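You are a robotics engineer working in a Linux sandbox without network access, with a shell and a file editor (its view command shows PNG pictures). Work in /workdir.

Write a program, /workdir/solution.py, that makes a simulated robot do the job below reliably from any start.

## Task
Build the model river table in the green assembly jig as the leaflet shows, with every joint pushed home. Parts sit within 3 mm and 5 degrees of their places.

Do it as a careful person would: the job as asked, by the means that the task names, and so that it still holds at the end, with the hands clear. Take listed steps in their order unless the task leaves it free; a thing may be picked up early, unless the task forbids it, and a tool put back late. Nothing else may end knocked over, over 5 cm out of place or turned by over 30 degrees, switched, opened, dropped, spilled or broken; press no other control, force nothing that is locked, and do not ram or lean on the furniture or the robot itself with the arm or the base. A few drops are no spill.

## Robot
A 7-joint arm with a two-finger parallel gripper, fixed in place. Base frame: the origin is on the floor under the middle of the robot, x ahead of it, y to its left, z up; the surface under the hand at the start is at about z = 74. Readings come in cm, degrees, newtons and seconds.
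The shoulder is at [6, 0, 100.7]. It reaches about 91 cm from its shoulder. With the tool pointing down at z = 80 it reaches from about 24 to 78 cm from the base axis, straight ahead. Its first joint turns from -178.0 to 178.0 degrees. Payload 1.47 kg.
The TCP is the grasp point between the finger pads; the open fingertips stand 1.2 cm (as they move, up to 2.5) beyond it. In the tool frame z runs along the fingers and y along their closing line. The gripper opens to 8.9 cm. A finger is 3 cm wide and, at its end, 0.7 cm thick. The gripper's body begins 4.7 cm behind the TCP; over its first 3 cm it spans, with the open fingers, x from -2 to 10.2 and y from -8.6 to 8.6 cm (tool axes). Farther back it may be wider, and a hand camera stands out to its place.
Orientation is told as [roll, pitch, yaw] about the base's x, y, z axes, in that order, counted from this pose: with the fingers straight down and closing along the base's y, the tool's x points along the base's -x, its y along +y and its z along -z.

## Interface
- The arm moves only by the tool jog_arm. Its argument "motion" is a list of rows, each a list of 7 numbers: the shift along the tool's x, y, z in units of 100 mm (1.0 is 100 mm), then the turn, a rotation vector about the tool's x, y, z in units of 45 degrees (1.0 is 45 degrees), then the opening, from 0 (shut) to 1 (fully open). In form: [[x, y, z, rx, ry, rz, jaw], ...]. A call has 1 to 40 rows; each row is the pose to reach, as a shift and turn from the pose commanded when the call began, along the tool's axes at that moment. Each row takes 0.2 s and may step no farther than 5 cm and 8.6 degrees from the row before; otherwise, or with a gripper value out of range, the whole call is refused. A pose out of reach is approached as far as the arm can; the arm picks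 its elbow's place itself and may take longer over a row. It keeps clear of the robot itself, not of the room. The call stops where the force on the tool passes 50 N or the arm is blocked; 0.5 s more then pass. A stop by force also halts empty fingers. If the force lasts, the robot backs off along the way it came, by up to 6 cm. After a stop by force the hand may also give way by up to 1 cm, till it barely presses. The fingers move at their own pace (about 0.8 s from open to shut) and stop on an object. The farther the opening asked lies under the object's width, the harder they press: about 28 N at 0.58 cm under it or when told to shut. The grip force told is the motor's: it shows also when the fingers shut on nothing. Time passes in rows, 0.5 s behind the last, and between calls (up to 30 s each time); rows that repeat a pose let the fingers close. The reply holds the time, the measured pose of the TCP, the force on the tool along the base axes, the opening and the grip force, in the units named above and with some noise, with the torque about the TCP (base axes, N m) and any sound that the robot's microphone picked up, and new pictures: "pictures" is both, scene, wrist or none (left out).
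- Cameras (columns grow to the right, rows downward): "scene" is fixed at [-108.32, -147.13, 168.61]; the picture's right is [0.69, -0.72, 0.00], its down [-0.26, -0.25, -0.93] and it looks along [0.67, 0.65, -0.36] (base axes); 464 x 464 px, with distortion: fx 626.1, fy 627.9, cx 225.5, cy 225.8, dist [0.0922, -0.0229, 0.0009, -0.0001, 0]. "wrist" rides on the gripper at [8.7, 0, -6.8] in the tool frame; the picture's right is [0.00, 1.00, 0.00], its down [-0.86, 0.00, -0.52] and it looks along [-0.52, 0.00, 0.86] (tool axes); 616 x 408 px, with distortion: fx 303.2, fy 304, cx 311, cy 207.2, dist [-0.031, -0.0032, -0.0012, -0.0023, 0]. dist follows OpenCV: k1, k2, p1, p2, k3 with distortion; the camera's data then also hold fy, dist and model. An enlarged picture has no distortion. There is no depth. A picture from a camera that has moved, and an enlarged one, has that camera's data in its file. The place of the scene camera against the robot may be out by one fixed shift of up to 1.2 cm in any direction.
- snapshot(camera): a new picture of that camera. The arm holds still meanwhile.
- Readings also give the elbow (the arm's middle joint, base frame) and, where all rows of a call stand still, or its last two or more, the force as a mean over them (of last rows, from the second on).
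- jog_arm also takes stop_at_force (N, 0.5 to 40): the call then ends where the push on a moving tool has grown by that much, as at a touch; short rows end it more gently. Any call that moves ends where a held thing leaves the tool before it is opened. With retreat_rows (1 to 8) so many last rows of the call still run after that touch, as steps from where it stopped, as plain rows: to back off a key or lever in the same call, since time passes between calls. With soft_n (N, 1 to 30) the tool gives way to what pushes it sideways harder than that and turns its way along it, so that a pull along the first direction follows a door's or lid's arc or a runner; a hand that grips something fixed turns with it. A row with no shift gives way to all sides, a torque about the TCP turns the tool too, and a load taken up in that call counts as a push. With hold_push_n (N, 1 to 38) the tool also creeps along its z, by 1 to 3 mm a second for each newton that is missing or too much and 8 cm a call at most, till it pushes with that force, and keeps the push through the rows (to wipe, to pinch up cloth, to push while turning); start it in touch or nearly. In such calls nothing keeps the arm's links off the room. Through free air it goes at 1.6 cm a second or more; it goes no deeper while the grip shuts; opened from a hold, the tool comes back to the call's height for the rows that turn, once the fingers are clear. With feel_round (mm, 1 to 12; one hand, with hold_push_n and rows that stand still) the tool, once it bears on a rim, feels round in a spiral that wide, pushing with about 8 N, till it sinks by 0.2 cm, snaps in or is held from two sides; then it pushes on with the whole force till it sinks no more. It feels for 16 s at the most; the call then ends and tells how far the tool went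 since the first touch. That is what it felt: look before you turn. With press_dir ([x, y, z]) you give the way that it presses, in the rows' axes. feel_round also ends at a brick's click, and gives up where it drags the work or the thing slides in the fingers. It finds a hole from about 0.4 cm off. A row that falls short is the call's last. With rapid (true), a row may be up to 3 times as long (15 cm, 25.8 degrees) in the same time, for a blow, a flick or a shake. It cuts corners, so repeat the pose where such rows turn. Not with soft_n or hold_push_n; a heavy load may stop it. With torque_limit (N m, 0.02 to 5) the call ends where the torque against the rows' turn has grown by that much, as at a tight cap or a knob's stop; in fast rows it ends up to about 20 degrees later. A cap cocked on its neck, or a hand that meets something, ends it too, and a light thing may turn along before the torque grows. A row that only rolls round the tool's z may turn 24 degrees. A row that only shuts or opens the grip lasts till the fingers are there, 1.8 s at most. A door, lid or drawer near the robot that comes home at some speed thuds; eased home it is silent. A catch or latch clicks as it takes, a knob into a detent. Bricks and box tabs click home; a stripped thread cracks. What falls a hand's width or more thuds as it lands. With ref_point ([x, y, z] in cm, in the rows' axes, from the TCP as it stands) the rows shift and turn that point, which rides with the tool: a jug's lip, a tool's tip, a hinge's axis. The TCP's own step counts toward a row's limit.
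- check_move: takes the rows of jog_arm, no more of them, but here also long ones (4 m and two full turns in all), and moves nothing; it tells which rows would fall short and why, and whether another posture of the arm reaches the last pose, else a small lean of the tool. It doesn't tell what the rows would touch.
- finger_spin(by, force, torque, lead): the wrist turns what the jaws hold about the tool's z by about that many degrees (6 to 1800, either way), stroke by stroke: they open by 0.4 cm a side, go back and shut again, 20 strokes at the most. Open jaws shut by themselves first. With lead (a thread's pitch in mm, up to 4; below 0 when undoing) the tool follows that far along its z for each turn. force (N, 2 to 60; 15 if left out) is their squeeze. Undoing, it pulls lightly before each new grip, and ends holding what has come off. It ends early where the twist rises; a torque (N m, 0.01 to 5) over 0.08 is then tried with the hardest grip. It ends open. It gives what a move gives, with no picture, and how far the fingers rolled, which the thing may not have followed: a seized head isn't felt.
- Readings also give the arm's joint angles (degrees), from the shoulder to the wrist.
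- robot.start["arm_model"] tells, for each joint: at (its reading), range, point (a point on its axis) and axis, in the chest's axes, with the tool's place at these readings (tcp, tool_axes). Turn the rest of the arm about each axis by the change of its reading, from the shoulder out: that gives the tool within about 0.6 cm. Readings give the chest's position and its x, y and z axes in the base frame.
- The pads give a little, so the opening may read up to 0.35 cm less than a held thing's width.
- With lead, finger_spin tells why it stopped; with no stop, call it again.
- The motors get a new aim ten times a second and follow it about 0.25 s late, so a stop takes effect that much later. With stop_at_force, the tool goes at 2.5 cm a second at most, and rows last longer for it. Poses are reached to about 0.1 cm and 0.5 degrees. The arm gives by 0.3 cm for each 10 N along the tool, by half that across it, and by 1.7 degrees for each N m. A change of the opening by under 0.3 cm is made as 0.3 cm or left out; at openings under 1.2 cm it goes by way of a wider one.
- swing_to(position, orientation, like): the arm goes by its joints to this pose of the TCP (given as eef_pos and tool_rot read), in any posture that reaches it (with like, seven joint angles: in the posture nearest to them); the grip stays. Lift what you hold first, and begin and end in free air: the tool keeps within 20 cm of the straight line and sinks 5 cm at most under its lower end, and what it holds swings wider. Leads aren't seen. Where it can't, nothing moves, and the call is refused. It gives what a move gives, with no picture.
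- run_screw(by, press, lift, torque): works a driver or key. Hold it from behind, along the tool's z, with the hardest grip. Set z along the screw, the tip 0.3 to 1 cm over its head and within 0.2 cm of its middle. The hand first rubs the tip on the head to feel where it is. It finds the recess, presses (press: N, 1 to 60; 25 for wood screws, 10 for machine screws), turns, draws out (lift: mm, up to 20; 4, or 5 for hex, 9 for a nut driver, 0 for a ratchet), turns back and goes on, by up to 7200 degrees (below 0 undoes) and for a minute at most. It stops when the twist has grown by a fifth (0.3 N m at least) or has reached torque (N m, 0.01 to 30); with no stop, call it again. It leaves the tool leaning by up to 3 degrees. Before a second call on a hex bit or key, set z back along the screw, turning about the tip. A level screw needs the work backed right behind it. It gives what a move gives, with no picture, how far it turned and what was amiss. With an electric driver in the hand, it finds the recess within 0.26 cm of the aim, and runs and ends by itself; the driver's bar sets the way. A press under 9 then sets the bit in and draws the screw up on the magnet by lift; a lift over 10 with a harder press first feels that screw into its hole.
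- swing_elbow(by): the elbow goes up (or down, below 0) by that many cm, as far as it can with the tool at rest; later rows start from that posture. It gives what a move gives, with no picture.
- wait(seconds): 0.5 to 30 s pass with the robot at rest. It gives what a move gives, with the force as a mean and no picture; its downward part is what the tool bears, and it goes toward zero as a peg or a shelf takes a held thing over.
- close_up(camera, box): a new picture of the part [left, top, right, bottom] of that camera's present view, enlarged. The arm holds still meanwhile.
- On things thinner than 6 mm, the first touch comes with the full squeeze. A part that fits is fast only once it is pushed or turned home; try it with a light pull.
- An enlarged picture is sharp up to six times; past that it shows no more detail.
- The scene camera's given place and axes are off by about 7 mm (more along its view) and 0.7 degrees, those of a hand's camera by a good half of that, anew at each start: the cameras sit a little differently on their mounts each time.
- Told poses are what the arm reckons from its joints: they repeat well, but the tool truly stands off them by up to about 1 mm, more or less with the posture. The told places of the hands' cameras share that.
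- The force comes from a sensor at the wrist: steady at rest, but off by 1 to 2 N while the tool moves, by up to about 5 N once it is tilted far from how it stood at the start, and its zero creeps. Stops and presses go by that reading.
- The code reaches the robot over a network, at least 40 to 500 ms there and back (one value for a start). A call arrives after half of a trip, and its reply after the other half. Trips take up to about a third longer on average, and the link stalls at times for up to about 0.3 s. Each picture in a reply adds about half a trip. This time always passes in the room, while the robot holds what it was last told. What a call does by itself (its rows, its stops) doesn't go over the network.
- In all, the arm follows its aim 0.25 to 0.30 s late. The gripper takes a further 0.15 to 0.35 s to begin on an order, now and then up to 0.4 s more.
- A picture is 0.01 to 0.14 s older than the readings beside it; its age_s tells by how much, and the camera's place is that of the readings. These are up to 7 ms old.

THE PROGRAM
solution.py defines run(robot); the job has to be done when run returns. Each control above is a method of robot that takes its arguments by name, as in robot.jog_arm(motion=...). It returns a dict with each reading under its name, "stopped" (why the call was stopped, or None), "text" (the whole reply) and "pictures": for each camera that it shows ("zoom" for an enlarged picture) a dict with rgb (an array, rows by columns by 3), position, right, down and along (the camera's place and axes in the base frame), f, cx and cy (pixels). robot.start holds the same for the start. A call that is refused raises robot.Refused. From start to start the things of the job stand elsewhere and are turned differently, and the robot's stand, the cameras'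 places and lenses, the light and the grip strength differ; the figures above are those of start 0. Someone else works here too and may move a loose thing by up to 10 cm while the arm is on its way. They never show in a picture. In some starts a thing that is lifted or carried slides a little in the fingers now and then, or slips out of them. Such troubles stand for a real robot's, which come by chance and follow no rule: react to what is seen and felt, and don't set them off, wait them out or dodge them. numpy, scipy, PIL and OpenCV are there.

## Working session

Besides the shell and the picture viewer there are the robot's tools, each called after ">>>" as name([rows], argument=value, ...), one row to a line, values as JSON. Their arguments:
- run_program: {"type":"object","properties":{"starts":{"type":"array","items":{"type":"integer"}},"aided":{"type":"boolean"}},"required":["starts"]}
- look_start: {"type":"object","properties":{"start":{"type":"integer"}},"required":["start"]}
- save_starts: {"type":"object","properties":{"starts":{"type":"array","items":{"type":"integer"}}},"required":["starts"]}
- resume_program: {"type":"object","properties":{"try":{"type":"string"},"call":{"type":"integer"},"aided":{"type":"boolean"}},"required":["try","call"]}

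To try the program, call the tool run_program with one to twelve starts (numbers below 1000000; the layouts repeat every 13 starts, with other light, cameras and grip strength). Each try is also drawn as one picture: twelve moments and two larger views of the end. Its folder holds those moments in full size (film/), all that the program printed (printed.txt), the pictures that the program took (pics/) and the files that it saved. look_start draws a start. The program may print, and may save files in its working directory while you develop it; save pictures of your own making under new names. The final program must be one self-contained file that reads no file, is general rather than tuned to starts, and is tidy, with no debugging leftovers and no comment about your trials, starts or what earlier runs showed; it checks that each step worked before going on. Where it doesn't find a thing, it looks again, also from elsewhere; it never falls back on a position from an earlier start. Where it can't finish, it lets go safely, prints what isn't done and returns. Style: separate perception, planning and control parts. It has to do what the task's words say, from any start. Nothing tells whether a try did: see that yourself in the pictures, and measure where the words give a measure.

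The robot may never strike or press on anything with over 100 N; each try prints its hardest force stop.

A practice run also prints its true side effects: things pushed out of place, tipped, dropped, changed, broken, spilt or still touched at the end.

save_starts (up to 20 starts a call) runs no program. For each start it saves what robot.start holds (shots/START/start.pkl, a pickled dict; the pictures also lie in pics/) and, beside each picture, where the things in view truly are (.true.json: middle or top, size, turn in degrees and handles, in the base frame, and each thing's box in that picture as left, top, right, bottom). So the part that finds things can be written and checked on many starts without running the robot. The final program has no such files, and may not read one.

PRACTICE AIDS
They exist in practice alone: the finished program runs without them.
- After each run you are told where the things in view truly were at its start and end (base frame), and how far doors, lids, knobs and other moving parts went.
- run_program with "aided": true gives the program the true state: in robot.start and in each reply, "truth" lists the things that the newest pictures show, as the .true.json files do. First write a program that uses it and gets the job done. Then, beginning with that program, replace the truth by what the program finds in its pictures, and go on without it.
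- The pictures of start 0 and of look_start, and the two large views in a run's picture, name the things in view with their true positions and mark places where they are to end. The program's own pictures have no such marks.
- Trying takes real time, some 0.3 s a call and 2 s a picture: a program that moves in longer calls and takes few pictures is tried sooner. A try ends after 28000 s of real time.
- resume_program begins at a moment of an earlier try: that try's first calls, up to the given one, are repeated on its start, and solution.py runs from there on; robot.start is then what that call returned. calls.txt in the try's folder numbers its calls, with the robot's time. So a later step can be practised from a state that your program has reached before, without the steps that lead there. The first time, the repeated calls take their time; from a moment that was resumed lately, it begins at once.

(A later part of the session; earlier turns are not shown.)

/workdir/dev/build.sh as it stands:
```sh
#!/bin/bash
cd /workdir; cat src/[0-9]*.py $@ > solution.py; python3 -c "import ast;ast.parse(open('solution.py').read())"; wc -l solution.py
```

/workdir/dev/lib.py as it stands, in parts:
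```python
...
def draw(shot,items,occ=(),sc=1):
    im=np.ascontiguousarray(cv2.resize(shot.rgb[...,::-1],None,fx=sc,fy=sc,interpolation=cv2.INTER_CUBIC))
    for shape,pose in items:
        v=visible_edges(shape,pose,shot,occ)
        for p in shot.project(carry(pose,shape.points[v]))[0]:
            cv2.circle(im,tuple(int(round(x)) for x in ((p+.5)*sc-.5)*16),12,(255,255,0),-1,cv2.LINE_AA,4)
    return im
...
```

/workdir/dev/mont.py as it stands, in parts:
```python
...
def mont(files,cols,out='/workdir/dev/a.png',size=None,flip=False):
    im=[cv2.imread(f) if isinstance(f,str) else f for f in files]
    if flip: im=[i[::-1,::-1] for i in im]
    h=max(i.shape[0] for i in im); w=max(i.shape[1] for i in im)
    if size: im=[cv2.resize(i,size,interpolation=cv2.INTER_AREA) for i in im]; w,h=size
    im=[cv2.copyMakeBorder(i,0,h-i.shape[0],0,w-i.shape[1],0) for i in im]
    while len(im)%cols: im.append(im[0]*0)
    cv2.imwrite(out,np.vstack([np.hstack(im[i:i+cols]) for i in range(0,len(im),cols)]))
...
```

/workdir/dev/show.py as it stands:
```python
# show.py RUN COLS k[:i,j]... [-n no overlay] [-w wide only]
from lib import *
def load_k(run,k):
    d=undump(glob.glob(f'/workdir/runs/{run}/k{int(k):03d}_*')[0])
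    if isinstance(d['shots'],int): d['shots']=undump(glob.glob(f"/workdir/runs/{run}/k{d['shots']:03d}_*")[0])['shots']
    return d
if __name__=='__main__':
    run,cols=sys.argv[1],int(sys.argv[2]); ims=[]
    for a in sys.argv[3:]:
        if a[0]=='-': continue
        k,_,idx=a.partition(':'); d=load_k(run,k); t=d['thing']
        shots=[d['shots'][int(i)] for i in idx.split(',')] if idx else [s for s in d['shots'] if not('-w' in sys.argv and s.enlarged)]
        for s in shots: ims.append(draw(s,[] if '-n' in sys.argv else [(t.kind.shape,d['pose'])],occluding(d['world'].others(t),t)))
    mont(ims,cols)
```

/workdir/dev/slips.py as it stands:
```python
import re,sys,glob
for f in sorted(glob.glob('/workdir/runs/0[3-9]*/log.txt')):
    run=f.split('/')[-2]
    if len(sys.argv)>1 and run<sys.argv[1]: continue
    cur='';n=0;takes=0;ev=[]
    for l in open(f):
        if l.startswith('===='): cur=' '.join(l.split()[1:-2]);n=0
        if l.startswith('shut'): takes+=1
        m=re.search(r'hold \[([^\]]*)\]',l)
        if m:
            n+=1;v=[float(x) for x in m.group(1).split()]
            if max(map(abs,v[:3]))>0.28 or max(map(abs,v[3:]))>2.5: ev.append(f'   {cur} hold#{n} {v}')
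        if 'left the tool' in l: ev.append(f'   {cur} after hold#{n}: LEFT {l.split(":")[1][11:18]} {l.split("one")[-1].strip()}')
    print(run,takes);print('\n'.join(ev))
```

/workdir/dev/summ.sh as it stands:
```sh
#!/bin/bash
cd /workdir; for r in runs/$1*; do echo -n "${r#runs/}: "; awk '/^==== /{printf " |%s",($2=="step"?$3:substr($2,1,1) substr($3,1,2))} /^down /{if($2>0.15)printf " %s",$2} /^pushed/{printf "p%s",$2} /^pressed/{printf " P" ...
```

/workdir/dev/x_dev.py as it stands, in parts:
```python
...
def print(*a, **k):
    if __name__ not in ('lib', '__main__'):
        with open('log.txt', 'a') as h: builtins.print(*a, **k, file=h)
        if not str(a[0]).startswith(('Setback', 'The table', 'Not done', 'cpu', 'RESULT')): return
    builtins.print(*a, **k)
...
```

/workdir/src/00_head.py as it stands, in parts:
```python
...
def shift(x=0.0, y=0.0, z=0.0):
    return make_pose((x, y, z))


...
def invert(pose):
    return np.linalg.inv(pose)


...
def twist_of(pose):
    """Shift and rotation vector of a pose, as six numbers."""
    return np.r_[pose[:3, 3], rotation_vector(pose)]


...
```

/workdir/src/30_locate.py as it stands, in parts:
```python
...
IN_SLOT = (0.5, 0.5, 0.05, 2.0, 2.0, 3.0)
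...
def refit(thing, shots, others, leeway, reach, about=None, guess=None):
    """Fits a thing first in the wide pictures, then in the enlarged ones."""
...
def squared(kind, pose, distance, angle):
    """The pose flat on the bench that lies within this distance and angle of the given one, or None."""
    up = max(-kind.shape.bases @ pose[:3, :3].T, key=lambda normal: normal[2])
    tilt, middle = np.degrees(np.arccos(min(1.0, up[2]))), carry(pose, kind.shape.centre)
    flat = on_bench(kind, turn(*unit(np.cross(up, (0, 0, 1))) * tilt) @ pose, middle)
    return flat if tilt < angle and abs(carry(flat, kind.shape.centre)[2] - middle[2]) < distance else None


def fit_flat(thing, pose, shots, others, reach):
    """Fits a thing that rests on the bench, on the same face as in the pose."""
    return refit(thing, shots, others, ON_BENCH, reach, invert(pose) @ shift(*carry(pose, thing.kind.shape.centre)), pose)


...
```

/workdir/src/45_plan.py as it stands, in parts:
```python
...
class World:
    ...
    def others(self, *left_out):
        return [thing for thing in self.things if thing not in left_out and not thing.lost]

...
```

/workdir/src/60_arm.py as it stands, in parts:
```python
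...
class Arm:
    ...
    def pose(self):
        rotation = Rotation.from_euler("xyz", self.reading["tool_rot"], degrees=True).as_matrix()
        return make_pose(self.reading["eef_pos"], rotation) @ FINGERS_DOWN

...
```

```bash
cd /workdir; dev/summ.sh 038; awk '/step 6 wedge/{p=1} /step 8 bearer/{p=0} p' runs/038_start35/log.txt | grep -v '^loose' | cut -c1-200 | head -70
```

```text
038_start26:  |0 |1 |2 |4 1.13 1.19 1.16 1.19 1.2 |3 |5 |6 F F F F T P |7 F F F T |8 SB P |8 |9 SB |9 |10 |11 |12 SB |12 SB |12 BUILT
038_start27:  |0 |1 |2 1.3 1.38 2.05 1.36 1.52 0.2p0.19 |4 1.2 |3 |5 |6 F T P |7 F F F T P |8 |9 |10 |11 1.41 |12 BUILT
038_start28:  |0 |1 |2 |4 |3 |5 |6 F F F F F F T P |7 T P |8 |9 |10 |11 |12 BUILT
038_start29:  |rwa |0 |1 |2 |4 |3 |5 |6 T P |7 F T |8 |9 |10 |11 |12 BUILT
038_start30:  |rbe |0 |1 |2 SB |2 |4 |3 1.12 |5 |6 T P |7 F F F T P |8 |rbe |9 |10 |rwa |11 SB |11 |12 BUILT
038_start31:  |0 |rle SB SB SB SB
038_start32:  |0 |1 SB |2 |4 |3 |5 |6 T P |7 T P |8 |9 |10 |11 |12 BUILT
038_start33:  |0 SB |0 |1 |2 |4 1.24 1.17 |3 |5 |6 T P P |7 T P P |8 |9 |10 |11 |12 BUILT
038_start35:  |0 |1 0.52 |2 |4 |3 1.25 |5 |6 T P P |7 F F T P |8 SB |8 |9 |10 |11 |12 BUILT
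038_start36:  |0 |1 |2 |4 |3 1.16 |5 |6 F T P |7 F F T P |8 SB |rbe |8 |rbe |9 |10 |11 |12 BUILT
038_start37:  |0 |1 0.56 |2 1.3 0.22p0.23 |4 |3 |5 SB |rst |5 |6 T P P SB |rwe SB |rwe |rwe |rwe |rwe |rwe SB |rwe |rwe |rwe SB
038_start38:  |0 |rfo |1 |2 |4 |3 |5 |6 T P |7 T P |8 |9 |10 |11 |12 BUILT
==== step 6 wedge t 696.1
[k35] sight wedge [ 0.04  0.02 -0.    0.1  -0.08 -0.13] 0.93 0.9
at grip wedge 0.0 2.3 True [ 0.03  0.    0.01 -0.2  -0.02  0.22] 0.8 0.63 [-0.01 -0.1  -0.03 -0.8  -0.05 -0.02]
shut 0.71 0.7 28.0 [-0.7, 0.3, 0.7]
[k36] hold [ 0.01  0.01  0.   -0.02  0.01 -0.02] 0.85 0.72
[k37] hold [-0.01  0.01  0.06 -0.01 -0.03 -0.01] 0.9 0.89
trim [0.05 0.03 0.07 0.03 0.06 0.02]
wedge over -0.08 0 [  10.61    0.16    8.24   -5.24   -0.66 -179.76] [-0.7, 0.3, 0.4]
wedge down True [  10.61    0.12    5.26   -5.24   -0.66 -179.76] [-0.2, 0.5, 0.5]
doubt wedge [ 0.06 -0.19  0.51 -0.12  3.34 -2.88] 0.71 0.46 25.8 [0.03 0.03 0.03 0.9  1.02 1.35]
[k38] inspect wedge [-0.21  0.15  0.56 -0.31 -1.62  0.26] 0.66 0.54 48.6 0.03
stopped: stopped in row 21: the force on the tool changed by as much as was asked; the commanded pose now lies on the row's line, as far along as the tool got 0.36 0.26 [-0.8, 0.0, 1.1] 0.0
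pressed 0.56 -0.17 [-0.8, 0.0, 1.1]
doubt wedge [ 0.11 -0.15  0.31  0.01  1.42  0.42] 0.63 0.46 24.4 [0.03 0.03 0.03 0.88 0.88 1.07]
[k39] inspect wedge [-0.16  0.16  0.31 -0.24 -1.25  0.36] 0.69 0.5 51.0 0.03
pressed 0.31 -0.35 [-0.5, 0.2, 0.8]
[k40] inspect wedge [ 0.05  0.15 -0.12  0.36 -0.84  0.12] 0.51 0.4 22.0 0.04
[c558]
[k41] inspect foot [ 0.05  0.04  0.02 -0.34 -0.1  -0.32] 0.81 0.75 109.2 0.01
[k42] inspect foot [-0.    0.03  0.01 -0.64  0.04 -0.29] 0.83 0.76 110.4 0.01
[k43] inspect foot rail [ 0.04  0.09  0.03  0.08  0.02 -0.09] 0.86 0.49 282.4 0.01
[k44] inspect leg [ 0.08  0.09  0.03 -0.02 -0.19 -0.04] 0.74 0.65 224.6 0.01
[k45] inspect leg [-0.03  0.07  0.01 -0.01  0.06  0.25] 0.62 0.45 220.2 0.01
[k46] inspect stretcher [0.11 0.12 0.05 1.18 0.05 0.13] 0.67 0.48 257.0 0.01
[k47] inspect wedge [ 0.    0.14 -0.17 -0.63 -0.49  0.26] 0.7 0.46 23.8 0.02
[c591]
==== step 7 wedge t 959.9
[k48] sight wedge [ 0.03  0.01 -0.    0.07 -0.08 -0.27] 0.91 0.88
at grip wedge 0.0 2.3 True [ 0.03 -0.   -0.   -0.03  0.18 -0.13] 0.85 0.65 [-0.02 -0.1  -0.04 -0.83  0.08  0.04]
shut 0.69 0.7 28.1 [-0.5, -0.1, 0.7]
[k49] hold [ 0.01 -0.    0.01  0.01 -0.    0.01] 0.84 0.8
[k50] hold [-0.    0.01  0.   -0.01 -0.02 -0.02] 0.92 0.9
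trim [0.04 0.05 0.05 0.01]
wedge over -0.08 0 [-10.54   0.14   8.21  -0.11  -2.97   0.2 ] [-0.6, -0.1, 0.4]
stopped: stopped in row 4: the force on the tool changed by as much as was asked; the commanded pose now lies on the row's line, as far along as the tool got 2.58 0.0 [-0.7, 0.3, 0.4] 0.69
wedge down False [-10.54   0.16   7.84  -0.11  -2.97   0.2 ] [-0.7, 0.3, 0.3]
[k51] hold [ 0.01  0.    0.   -0.    0.01 -0.  ] 0.89 0.89
trim [0.08 0.08 0.05 0.08 0.04 0.05 0.03 0.06 0.1  0.07 0.05 0.06 0.06]
wedge over -0.04 0 [-10.62   0.13   8.29  -0.3   -3.76   0.3 ] [-0.6, 0.1, 0.8]
stopped: stopped in row 21: the force on the tool changed by as much as was asked; the commanded pose now lies on the row's line, as far along as the tool got 0.36 0.0 [-0.8, 0.1, 0.4] 0.69
wedge down False [-10.64   0.18   5.59  -0.31  -3.76   0.2 ] [-0.8, 0.2, 0.5]
[k52] hold [ 0.01  0.    0.   -0.    0.   -0.  ] 0.92 0.89
trim [0.03 0.03 0.07 0.01]
wedge over -0.01 0 [-10.63   0.15   8.27  -0.21  -3.05   0.3 ] [-1.0, 0.0, 0.8]
wedge down True [-10.64   0.16   5.28  -0.21  -3.05   0.3 ] [-0.8, 0.3, 0.6]
doubt wedge [ 0.08  0.15  0.58 -0.22  0.09  0.17] 0.58 0.42 25.9 [0.03 0.03 0.03 0.86 0.88 1.06]
[k53] inspect wedge [ 0.04  0.18  0.58  0.15  0.33 -0.04] 0.73 0.47 51.4 0.03
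pressed 0.58 -0.42 [-0.7, 1.0, 3.4]
[k54] inspect wedge [0.12 0.2  0.11 2.61 1.63 1.67] 0.57 0.27 23.3 0.05
[c706]
[k55] inspect foot [ 0.04  0.05  0.02 -0.38 -0.06 -0.12] 0.8 0.69 116.8 0.01
[k56] inspect foot [-0.    0.04 -0.01 -0.45  0.1  -0.2 ] 0.84 0.74 84.4 0.01
[k57] inspect foot rail [ 0.04  0.09  0.01  0.15 -0.11 -0.01] 0.79 0.53 250.2 0.01
[k58] inspect leg [ 0.02  0.11  0.02  0.02 -0.1  -0.06] 0.72 0.6 219.2 0.01
[k59] inspect leg [ 0.05  0.08  0.   -0.18  0.5   0.15] 0.64 0.49 240.6 0.01
[k60] inspect stretcher [ 0.06  0.15  0.02  0.12 -0.06 -0.01] 0.68 0.5 250.4 0.01
[k61] inspect wedge [-0.06  0.16 -0.16 -0.2  -0.55 -0.2 ] 0.68 0.53 22.5 0.02
[k62] inspect wedge [ 0.16  0.15  0.04 -0.38  1.3  -0.04] 0.65 0.55 28.2 0.02
[c735]
```

```bash
cd /workdir; ls runs/038_start35 | grep -v pkl; cat runs/038_start35/printed.txt | tail -5; tail -3 runs/038_start35/calls.txt; for s in 26 27 28 29 30 32 33 35 36 38; do echo "== $s"; awk '/step 6 wedge/{p=1} /step 8 bearer/{p=0} p' runs/038_start$s/log.txt | grep -E 'inspect wedge|^pressed|wedge down True|^stopped.*\] 0.0$' | sed -e 's/stopped: stopped in row.*got/STOP/' | cut -c1-100; grep 'inspect wedge' runs/038_start$s/log.txt | tail -2; done
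```

```text
calls.txt
film
film.png
log.txt
pics
printed.txt
solution.py
Setback: the fingers missed the bearer.
The table is built, and every part was seen in its seat.
cpu 194 MB 468
1215 2042.2 s jog_arm
1216 2043.4 s swing_to
1217 2044.4 s jog_arm
== 26
wedge down True [  10.69    0.13    5.26   -5.67    0.31 -179.68] [0.4, -0.4, 0.7]
[k48] inspect wedge [0.04 0.11 0.54 0.76 0.66 0.4 ] 0.66 0.35 51.1 0.03
pressed 0.54 -0.49 [0.2, -0.7, 0.8]
[k49] inspect wedge [-0.04  0.15 -0.06  1.85 -0.95 -2.78] 0.7 0.44 22.9 0.05
[k56] inspect wedge [ 0.01  0.16 -0.08  2.   -0.99 -2.02] 0.67 0.37 29.7 0.02
wedge down True [-10.7    0.12   5.29   0.39  -3.13  -0.07] [0.5, -0.8, 0.4]
[k63] inspect wedge [ 0.    0.09  0.14  0.2  -0.05  0.  ] 0.57 0.44 23.8 0.04
[k70] inspect wedge [-0.13  0.05 -0.1  -0.69 -0.73 -0.58] 0.66 0.43 22.3 0.02
[k71] inspect wedge [-0.08  0.11  0.13 -0.02 -0.49 -0.19] 0.65 0.19 23.9 0.02
[k171] inspect wedge [-0.11  0.11 -0.05  1.96 -0.96 -0.05] 0.84 0.67 24.9 0.03
[k172] inspect wedge [ 0.17  0.13 -0.05 -0.46  1.64 -0.31] 0.75 0.53 24.7 0.03
== 27
wedge down True [ 10.64   0.01   5.28   5.87   0.06 179.71] [-1.6, -0.1, 0.3]
[k48] inspect wedge [-0.01  0.02  0.34  0.34  0.46 -0.5 ] 0.62 0.38 47.9 0.03
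pressed 0.33 -0.25 [-1.9, 0.2, 0.3]
[k49] inspect wedge [-0.08  0.02  0.07  0.64  0.5  -0.37] 0.54 0.33 23.9 0.05
[k56] inspect wedge [-0.03  0.01  0.15  1.26 -0.13 -0.43] 0.54 0.3 31.4 0.03
wedge down True [-10.65   0.07   5.22   0.32  -3.31   0.03] [-1.7, -0.1, 0.5]
[k63] inspect wedge [ 0.01  0.06  0.38  1.25  0.   -0.27] 0.67 0.37 49.6 0.03
pressed 0.38 -0.26 [-1.7, 0.6, 2.4]
[k64] inspect wedge [ 0.12 -0.02  0.04  1.34  0.21 -0.34] 0.53 0.38 23.3 0.04
[k71] inspect wedge [-0.1   0.02 -0.    1.44 -0.47 -0.64] 0.54 0.28 21.4 0.03
[k72] inspect wedge [ 0.04  0.04 -0.    0.31  0.91  0.43] 0.54 0.43 32.3 0.02
[k115] inspect wedge [-0.09  0.1  -0.03 -0.21 -1.12  2.09] 0.74 0.39 26.9 0.03
[k116] inspect wedge [ 0.13  0.02 -0.03  1.16  0.92  1.1 ] 0.52 0.26 26.4 0.02
== 28
wedge down True [  10.79    0.01    5.21   -5.24   -0.89 -179.81] [0.2, -0.1, -0.7]
[k40] inspect wedge [ 0.04  0.04  0.24 -0.39 -0.63  0.12] 0.69 0.59 53.1 0.02
pressed 0.24 -0.12 [0.0, -0.2, 0.9]
[k41] inspect wedge [ 0.   -0.03  0.06 -0.45 -0.85  0.03] 0.56 0.43 23.1 0.04
[k48] inspect wedge [ 0.01  0.06 -0.03 -0.05 -1.36  0.24] 0.75 0.48 31.3 0.02
wedge down True [-10.57   0.01   5.29   0.42  -3.39   0.13] [0.1, -0.7, -0.7]
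[k52] inspect wedge [-0.01 -0.06  0.57  1.25 -0.09  0.36] 0.72 0.52 54.7 0.02
pressed 0.57 -0.47 [0.0, -0.4, 0.8]
[k53] inspect wedge [ 0.08  0.07 -0.05  2.7   1.36  1.51] 0.63 0.36 22.2 0.05
[k60] inspect wedge [-0.11  0.05  0.    0.69 -1.89 -0.1 ] 0.73 0.48 27.5 0.03
[k61] inspect wedge [ 0.05 -0.02 -0.03  1.67  1.44  0.98] 0.75 0.57 32.9 0.03
[k102] inspect wedge [-0.11  0.09 -0.1   0.15 -1.42  0.3 ] 0.86 0.69 22.9 0.03
[k103] inspect wedge [ 0.04  0.07 -0.12  1.33  1.22  0.99] 0.72 0.42 22.7 0.03
== 29
wedge down True [ 10.61  -0.07   5.29   5.42  -0.73 179.73] [-0.7, 1.1, -0.7]
[k37] inspect wedge [ 0.   -0.08  0.39  0.58  0.51  0.27] 0.68 0.52 53.3 0.03
pressed 0.39 -0.29 [-0.2, 1.0, -0.6]
[k38] inspect wedge [-0.04 -0.08  0.1   0.57  0.66  0.25] 0.5 0.33 23.8 0.05
[k45] inspect wedge [ 0.   -0.02 -0.03  1.26  0.02  0.39] 0.51 0.29 22.8 0.02
wedge down True [-10.64   0.08   5.21  -0.06  -3.27  -0.33] [0.1, 1.0, -0.4]
[k50] inspect wedge [ 0.04  0.   -0.06 -0.61 -0.28 -0.48] 0.58 0.24 23.1 0.05
[k57] inspect wedge [-0.1  -0.02 -0.03  0.54 -0.69  0.58] 0.71 0.31 22.2 0.02
[k58] inspect wedge [-0.    0.05 -0.01 -0.04  0.08 -0.74] 0.7 0.5 21.5 0.02
[k99] inspect wedge [-0.16  0.06  0.03  0.09 -1.42  0.22] 0.86 0.7 23.1 0.03
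[k100] inspect wedge [ 0.18  0.11 -0.11 -0.16  1.3  -0.71] 0.71 0.44 24.2 0.03
== 30
wedge down True [  10.55   -0.01    5.27   -5.44    0.23 -179.66] [0.6, 0.4, -0.3]
[k42] inspect wedge [-0.1  -0.03  0.26  0.46 -0.41 -0.32] 0.65 0.44 44.1 0.03
pressed 0.26 -0.11 [0.6, 0.1, 1.8]
[k43] inspect wedge [-0.13 -0.02  0.06  0.49 -0.95 -0.27] 0.58 0.37 23.8 0.04
[k50] inspect wedge [-0.11 -0.    0.06  1.21 -1.29  0.16] 0.6 0.43 38.4 0.02
wedge down True [-10.66  -0.1    5.24   0.34  -3.55   0.13] [0.8, 0.3, 0.4]
[k57] inspect wedge [-0.01 -0.14  0.56  0.07 -0.19  0.81] 0.66 0.49 55.3 0.02
pressed 0.56 -0.56 [0.7, 0.1, 0.1]
[k58] inspect wedge [ 0.1  -0.11 -0.04 -0.23  0.11 -1.58] 0.63 0.43 23.5 0.05
[k65] inspect wedge [-0.14  0.01 -0.06  1.27 -1.14  0.17] 0.71 0.52 28.3 0.02
[k66] inspect wedge [ 0.06 -0.07 -0.03 -0.09  0.6  -0.79] 0.82 0.67 22.0 0.02
[k117] inspect wedge [-0.15  0.05 -0.07  1.29 -1.16  0.47] 0.89 0.71 22.4 0.02
[k118] inspect wedge [ 0.14 -0.07 -0.11 -0.23  0.98 -0.79] 0.76 0.5 23.0 0.03
== 32
wedge down True [  10.57    0.12    5.3    -5.14    0.66 -179.79] [0.1, 0.8, -0.3]
[k36] inspect wedge [-0.01  0.11  0.57  0.57  0.02  0.42] 0.66 0.46 54.3 0.02
pressed 0.57 -0.47 [0.7, 0.7, -0.2]
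[k37] inspect wedge [-0.01  0.01 -0.04  0.19 -2.03  0.35] 0.59 0.3 23.0 0.05
[k44] inspect wedge [-0.01  0.04  0.01  0.59 -1.99  1.  ] 0.58 0.29 24.3 0.02
wedge down True [-10.6    0.06   5.29   0.37  -3.69   0.24] [1.5, 0.5, 0.3]
[k48] inspect wedge [ 0.01  0.06  0.61  0.74 -0.63 -0.01] 0.67 0.43 52.7 0.03
pressed 0.61 -0.53 [1.2, 0.9, 0.1]
[k49] inspect wedge [ 0.08 -0.    0.11 -0.09  0.55 -0.1 ] 0.52 0.24 24.5 0.05
[k56] inspect wedge [-0.15  0.03  0.05  0.95 -1.68  0.84] 0.61 0.4 32.4 0.02
[k57] inspect wedge [ 0.07  0.01  0.11  0.66  1.02 -0.08] 0.54 0.32 17.0 0.04
[k98] inspect wedge [-0.16  0.1  -0.04  0.64 -1.48  0.1 ] 0.73 0.44 26.4 0.02
[k99] inspect wedge [ 0.14  0.12 -0.03  0.62  1.18 -0.17] 0.8 0.74 23.2 0.03
== 33
wedge down True [ 10.58  -0.04   5.25   4.64  -0.36 179.86] [-0.1, -0.6, -0.1]
[k42] inspect wedge [-0.14 -0.04  0.55  0.57 -1.94 -1.25] 0.66 0.49 54.0 0.02
STOP 0.26 0.15 [-0.2, -0.3, 0.3] 0.0
pressed 0.55 -0.24 [-0.2, -0.3, 0.3]
[k43] inspect wedge [-0.11 -0.02  0.19  0.63 -1.89 -2.26] 0.64 0.48 25.1 0.03
pressed 0.2 0.01 [-0.6, -1.0, 3.5]
[k44] inspect wedge [-0.07  0.02  0.11  0.57 -1.78 -2.81] 0.68 0.48 23.7 0.04
[k51] inspect wedge [-0.03 -0.04  0.12  0.34 -1.35 -3.  ] 0.76 0.32 20.9 0.03
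wedge down True [-10.63  -0.06   5.26  -0.22  -3.45   0.12] [-0.5, -0.9, 0.2]
[k55] inspect wedge [ 0.03 -0.06  0.48  0.16 -0.7  -0.61] 0.74 0.51 50.7 0.03
pressed 0.47 -0.38 [-0.3, -0.6, 0.0]
[k56] inspect wedge [ 0.08  0.   -0.1   0.55  0.5  -0.51] 0.6 0.36 23.5 0.04
[k63] inspect wedge [-0.17 -0.03  0.16 -0.03 -1.46 -2.54] 0.73 0.49 22.3 0.02
[k64] inspect wedge [ 0.07 -0.07 -0.14 -2.33  0.56  0.06] 0.64 0.53 27.8 0.02
pressed 0.16 0.03 [-0.5, -1.3, 3.4]
[k65] inspect wedge [-0.17 -0.    0.09  0.17 -1.59 -2.98] 0.68 0.49 23.8 0.04
[k106] inspect wedge [-0.16  0.07 -0.06 -0.24 -1.3  -2.42] 0.78 0.45 24.6 0.03
[k107] inspect wedge [ 0.06  0.02 -0.19  0.5   0.48 -2.82] 0.75 0.54 27.4 0.03
== 35
wedge down True [  10.61    0.12    5.26   -5.24   -0.66 -179.76] [-0.2, 0.5, 0.5]
[k38] inspect wedge [-0.21  0.15  0.56 -0.31 -1.62  0.26] 0.66 0.54 48.6 0.03
STOP 0.36 0.26 [-0.8, 0.0, 1.1] 0.0
pressed 0.56 -0.17 [-0.8, 0.0, 1.1]
[k39] inspect wedge [-0.16  0.16  0.31 -0.24 -1.25  0.36] 0.69 0.5 51.0 0.03
pressed 0.31 -0.35 [-0.5, 0.2, 0.8]
[k40] inspect wedge [ 0.05  0.15 -0.12  0.36 -0.84  0.12] 0.51 0.4 22.0 0.04
[k47] inspect wedge [ 0.    0.14 -0.17 -0.63 -0.49  0.26] 0.7 0.46 23.8 0.02
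wedge down True [-10.64   0.16   5.28  -0.21  -3.05   0.3 ] [-0.8, 0.3, 0.6]
[k53] inspect wedge [ 0.04  0.18  0.58  0.15  0.33 -0.04] 0.73 0.47 51.4 0.03
pressed 0.58 -0.42 [-0.7, 1.0, 3.4]
[k54] inspect wedge [0.12 0.2  0.11 2.61 1.63 1.67] 0.57 0.27 23.3 0.05
[k61] inspect wedge [-0.06  0.16 -0.16 -0.2  -0.55 -0.2 ] 0.68 0.53 22.5 0.02
[k62] inspect wedge [ 0.16  0.15  0.04 -0.38  1.3  -0.04] 0.65 0.55 28.2 0.02
[k106] inspect wedge [-0.1   0.15 -0.21  0.01 -0.26  0.59] 0.57 0.35 26.3 0.02
[k107] inspect wedge [ 0.09  0.14 -0.13  0.9   0.59  0.09] 0.85 0.76 24.4 0.03
== 36
wedge down True [  10.62    0.03    5.24   -4.97    0.34 -179.59] [0.1, -0.1, 0.1]
[k37] inspect wedge [-0.06 -0.04  0.4   0.39  0.35  0.32] 0.65 0.51 48.2 0.03
pressed 0.4 -0.33 [-0.3, 0.0, 0.3]
[k38] inspect wedge [-0.08 -0.01 -0.05  0.21 -0.68  0.61] 0.57 0.24 23.4 0.06
[k45] inspect wedge [ 0.03 -0.03 -0.12 -0.64 -1.34  0.95] 0.67 0.34 24.2 0.02
wedge down True [-10.64   0.03   5.23  -0.52  -3.29   0.14] [0.3, -0.5, 0.2]
[k51] inspect wedge [-0.08  0.05  0.44 -0.02  0.62 -0.18] 0.61 0.36 50.0 0.04
pressed 0.44 -0.41 [-0.1, -0.2, 0.7]
[k52] inspect wedge [-0.01  0.03 -0.01  0.5   1.43  0.01] 0.52 0.41 22.6 0.04
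[k59] inspect wedge [-0.12 -0.04 -0.13 -1.53 -0.08  0.41] 0.71 0.41 22.0 0.03
[k60] inspect wedge [-0.08  0.07 -0.09  0.61  1.81  0.18] 0.72 0.36 22.8 0.02
[k110] inspect wedge [-0.11  0.02 -0.17 -0.56 -1.08  0.27] 0.76 0.52 23.6 0.03
[k111] inspect wedge [ 0.13  0.   -0.09 -0.43  1.37  0.71] 0.7 0.46 25.8 0.02
== 38
wedge down True [  10.59   -0.01    5.22   -5.81   -0.33 -179.63] [-0.2, -0.7, 0.6]
[k37] inspect wedge [ 0.02 -0.03  0.53  0.08  1.15  0.11] 0.75 0.52 50.6 0.03
pressed 0.52 -0.5 [-0.3, -0.7, 0.6]
[k38] inspect wedge [-0.08 -0.06 -0.1  -0.28 -0.98 -0.48] 0.63 0.38 23.1 0.05
[k45] inspect wedge [-0.   -0.01 -0.09  0.81 -0.83 -1.13] 0.69 0.36 31.2 0.02
wedge down True [-10.56   0.01   5.31  -0.11  -3.88  -0.2 ] [-0.1, -0.2, 0.7]
[k49] inspect wedge [ 0.01 -0.02  0.55  0.19 -0.64 -0.36] 0.72 0.46 50.3 0.03
pressed 0.55 -0.46 [-0.2, -0.3, 1.3]
[k50] inspect wedge [ 0.04 -0.07  0.01 -0.6   1.13 -0.28] 0.65 0.36 23.6 0.05
[k57] inspect wedge [-0.12 -0.08 -0.01  0.49 -1.5  -0.87] 0.7 0.43 23.6 0.03
[k58] inspect wedge [ 0.05 -0.05  0.02 -0.44  0.49 -0.48] 0.68 0.41 21.4 0.02
[k99] inspect wedge [-0.12 -0.03 -0.08 -0.74 -1.07 -0.66] 0.75 0.48 24.5 0.03
[k100] inspect wedge [ 0.12  0.   -0.01 -0.26  1.58 -0.41] 0.76 0.51 24.9 0.03
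```

```bash
cd /workdir/dev; python3 show.py 038_start37 3 60 61 54; python3 slips.py 2>&1 | tail -30
```

```text
   step 12 river after hold#1: LEFT  row 10 2.19 19.14 [1.0, -0.5, 0.7] 3.23
038_start27 13

038_start28 13

038_start29 14

038_start30 17
   relocate bearer after hold#0: LEFT  row 1 0.04 0.23 [0.5, -0.3, -0.3] 2.6
   step 11 walnut half after hold#0: LEFT  row 1 0.03 0.18 [0.1, -0.2, 0.1] 3.44
   step 11 walnut half hold#1 [-0.0, -0.12, 2.13, 0.07, -0.01, 2.03]
038_start31 1

038_start32 13
   step 1 foot after hold#1: LEFT  row 1 0.05 0.22 [0.0, 0.0, -0.1] 0.0
038_start33 14
   step 0 foot after hold#1: LEFT  row 5 5.62 62.23 [0.2, -0.4, 0.0] 0.0
   step 10 walnut half hold#2 [-0.45, 0.02, 0.26, -0.05, 3.94, 0.05]
038_start35 13

038_start36 15

038_start37 14
   step 4 leg hold#2 [-0.01, -0.01, 0.56, -0.08, 0.05, 0.15]
   relocate wedge hold#1 [-0.36, -0.02, 0.14, 0.12, -2.2, -0.27]
   relocate wedge hold#1 [0.2, -0.05, -0.3, -0.06, 1.92, -0.15]
   relocate wedge hold#1 [0.1, 0.09, -0.44, 0.09, 2.5, 0.07]
   relocate wedge hold#1 [0.19, 0.07, -0.32, 0.12, 1.77, 0.14]
038_start38 14
```

View /workdir/dev/a.png

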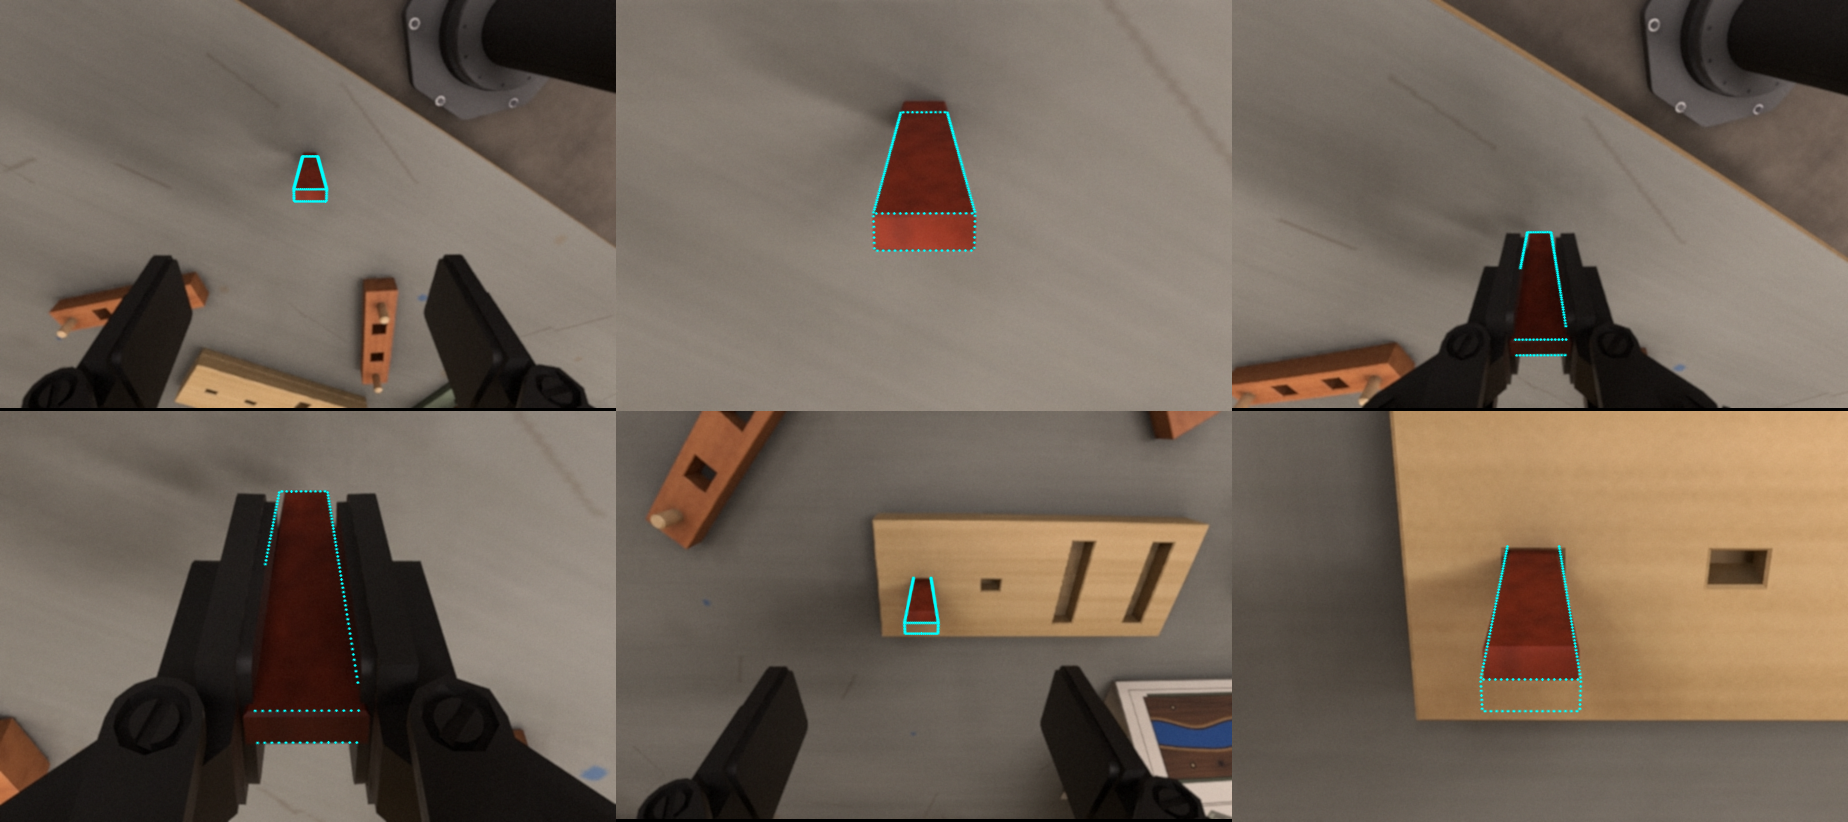

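```bash
cd /workdir/dev; cat > t.py <<'E'
from show import *
ims=[]
for k,c in ((60,812),(63,839),(54,720)):
    d=load_k('038_start37',k); t=d['thing']; w=d['world']; shots=d['shots']; others=w.others(t)
    print(k, twist_of(t.pose))
    flat=squared(t.kind,t.pose,0.45,8)
    if flat is not None:
        for dy in (0,-0.3,0.3):
            f=fit_flat(t,flat@shift(y=dy),shots,others,0.9); print(' flat',dy,twist_of(invert(t.pose)@f.pose),f.support,f.weakest)
            if dy==0: ims.append(draw(shots[1],[(t.kind.shape,f.pose)],sc=1))
    else:
        for dy in (0,-0.3,0.3):
            f=refit(t,shots,others,IN_SLOT,0.9,guess=t.pose@shift(y=dy)); print(' slot',dy,twist_of(invert(t.pose)@f.pose),f.support,f.weakest)
            if dy==0: ims.append(draw(shots[1],[(t.kind.shape,f.pose)],sc=1))
    ims.append(draw(shots[1],[]))
mont(ims,2)
E
python3 t.py
```

```text
60 [ 30.99  -37.498  74.      0.      0.    -60.629]
 flat 0 [-0.013 -0.424 -0.003  0.004  0.002 -0.012] 0.69291604 0.1268987902538005
 flat -0.3 [-0.013 -0.426 -0.002  0.004  0.002 -0.039] 0.69254506 0.12635378553804105
 flat 0.3 [-0.013 -0.423 -0.003  0.004  0.002  0.   ] 0.68669003 0.1254633659253568
63 [ 30.99  -37.498  74.      0.      0.    -60.423]
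 flat 0 [-0.069  0.142 -0.002  0.004  0.001 -0.087] 0.6947525 0.12420970419083659
 flat -0.3 [-0.069  0.141 -0.001  0.004  0.001 -0.078] 0.69459903 0.12381156448475511
 flat 0.3 [-0.069  0.143 -0.003  0.004  0.001 -0.092] 0.69486934 0.12453433017561759
54 [ 57.215 -34.243  74.8     0.      0.    -89.965]
 slot 0 [ 0.147  0.207 -0.001  0.39   0.078  0.113] 0.64971805 0.1078355848393372
 slot -0.3 [ 0.08   0.041 -0.005  0.52   0.583  0.083] 0.7109375 0.46206153934260347
 slot 0.3 [ 0.151  0.221 -0.002  0.409  0.027  0.068] 0.6559339 0.10174663065433615
```

View /workdir/dev/a.png

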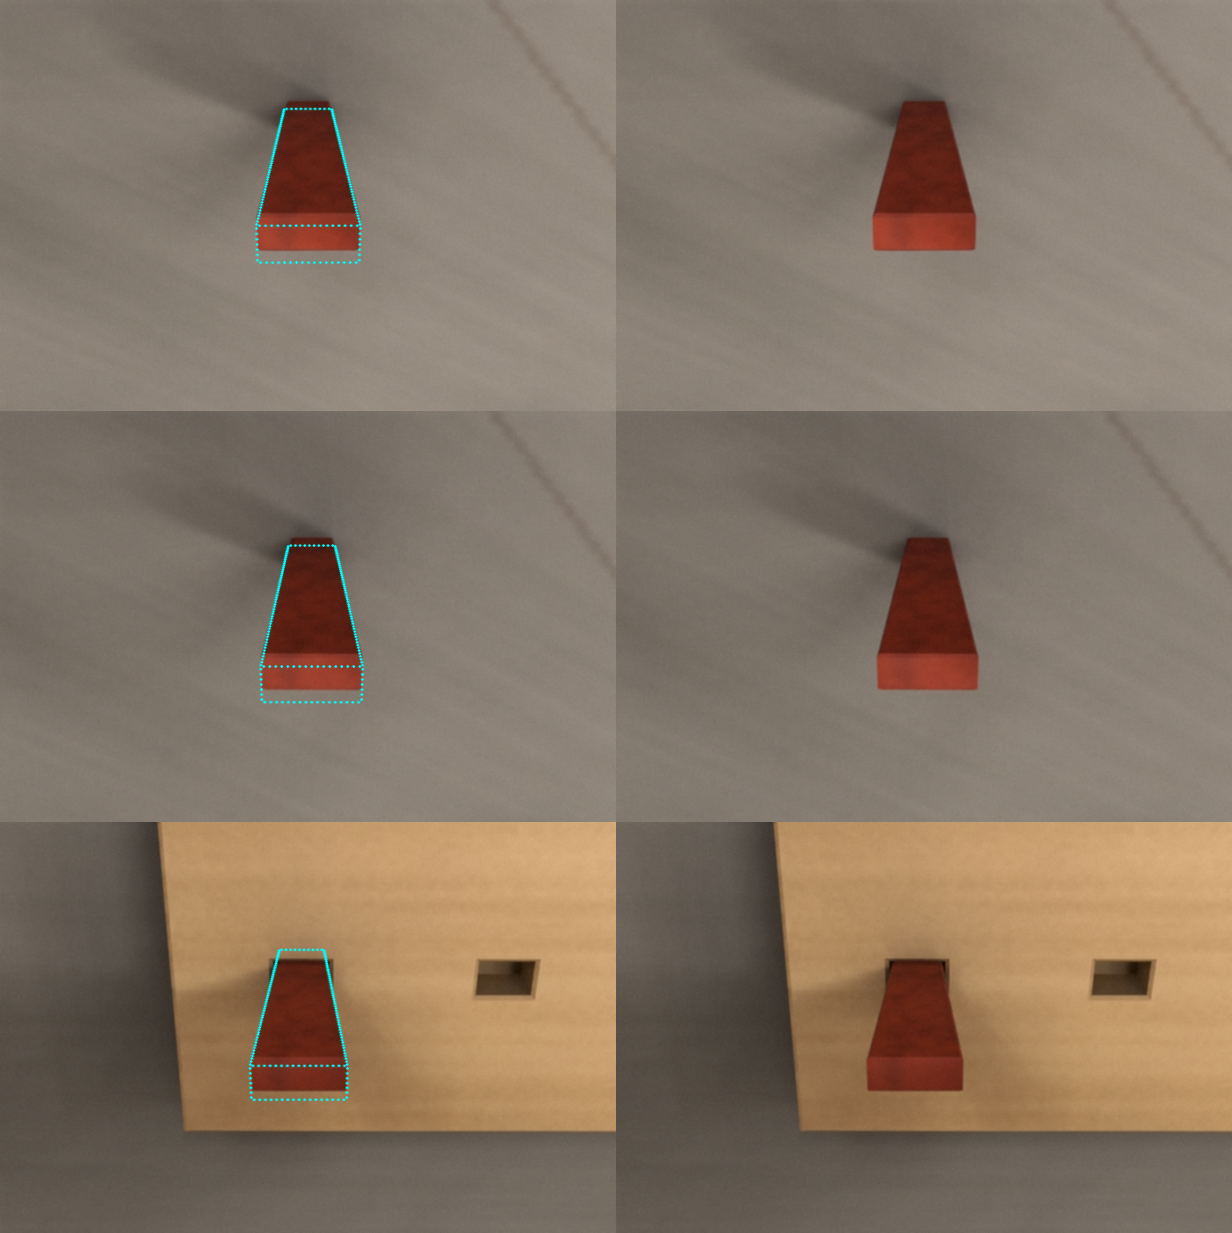

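```bash
cd /workdir; grep -h '\] sight' runs/038_*/log.txt | awk '{print $(NF-1), $NF, $3}' | sort -k2 -n | head -24 | tr '\n' ';'; echo; grep -h '\] sight' runs/038_*/log.txt | wc -l; grep -h '^at grip' runs/038_*/log.txt | sed -e 's/\[[^]]*\]//g' | awk '{print $(NF-1), $NF, $3}' | sort -k2 -n | head -20 | tr '\n' ';'; echo;  grep -h '^at grip' runs/038_*/log.txt | sed -e 's/\[[^]]*\]//g' | awk '{print $(NF-1), $NF, $3}' | sort -k1 -n | head -12 | tr '\n' ';'; echo; ls runs/03[0-8]*/k*_search_* | wc -l; cat dev/mkd.sh; cat dev/x_drop*.py 2>/dev/null | head -40
```

```text
0.92 0.16 stretcher;0.93 0.16 wedge;0.93 0.17 wedge;0.93 0.21 wedge;0.92 0.22 wedge;0.93 0.22 wedge;0.5 0.24 wedge;0.93 0.24 stretcher;0.93 0.25 wedge;0.93 0.28 wedge;0.9 0.36 stretcher;0.72 0.5 leg;0.94 0.51 stretcher;0.96 0.51 foot;0.71 0.53 leg;0.63 0.54 bearer;0.65 0.54 bearer;0.68 0.54 leg;0.71 0.54 leg;0.74 0.54 wedge;0.95 0.54 stretcher;0.61 0.56 bearer;0.66 0.56 bearer;0.69 0.56 bearer;
166
0.02 0.01 bearer;0.08 0.02 bearer;0.11 0.02 stretcher;0.09 0.04 foot;0.5 0.07 wedge;0.64 0.11 leg;0.9 0.18 stretcher;0.89 0.26 wedge;0.93 0.26 wedge;0.93 0.26 wedge;0.93 0.26 wedge;0.93 0.26 wedge;0.68 0.29 leg;0.66 0.3 wedge;0.75 0.3 leg;0.54 0.31 bearer;0.73 0.31 leg;0.75 0.31 wedge;0.78 0.31 leg;0.78 0.31 wedge;
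0.02 0.01 bearer;0.08 0.02 bearer;0.09 0.04 foot;0.11 0.02 stretcher;0.5 0.07 wedge;0.54 0.31 bearer;0.56 0.47 bearer;0.56 0.48 bearer;0.57 0.4 bearer;0.57 0.45 bearer;0.58 0.42 leg;0.58 0.45 bearer;
52
#!/bin/bash
# mkd.sh DROPS [checkpoint]
cd /workdir; dev/build.sh dev/x_state.py dev/x_dev.py dev/x_drop.py
sed -i "s/^DROPS = {}/DROPS = {$1}/; s/Job.SETBACKS = 4/Job.SETBACKS = 5/" solution.py
[ -n "$2" ] && sed -i "s#^RESUME = None#RESUME = '/workdir/runs/$2.pkl'#" solution.py
grep -n '^RESUME\|^DROPS' solution.py
DROPS = {}   # step index -> share of the way
_insert, _move = Hand.insert, Hand.move
def _drop_insert(self, step, seat):
    k = self.world.steps.index(step)
    done = self.world.__dict__.setdefault('dropped', set())
    if k in DROPS and k not in done:
        done.add(k)
        goal = self.world.target(step, seat, step.entry + 2.0) @ invert(self.hold)
        across, down = self.planner.route(self.arm.aim, goal, self.width, self.world.obstacles(self.held), self.held.kind.shape.boxes.at(self.hold))
        way = across + down
        way = way[:max(1, int(len(way) * DROPS[k]))]
        self.arm.follow(way[:-1]) if len(way) > 1 else None
        self.arm.opening = self.width + 1.0
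        self.arm.follow([way[-1]] * 4)
        print('DROPPED', step.kind.name, 'at', (self.arm.pose @ self.hold @ shift(*step.kind.shape.centre))[:3, 3])
        self.arm.set_opening(0)
        self.check_hold(False)
    return _insert(self, step, seat)
Hand.insert = _drop_insert
```

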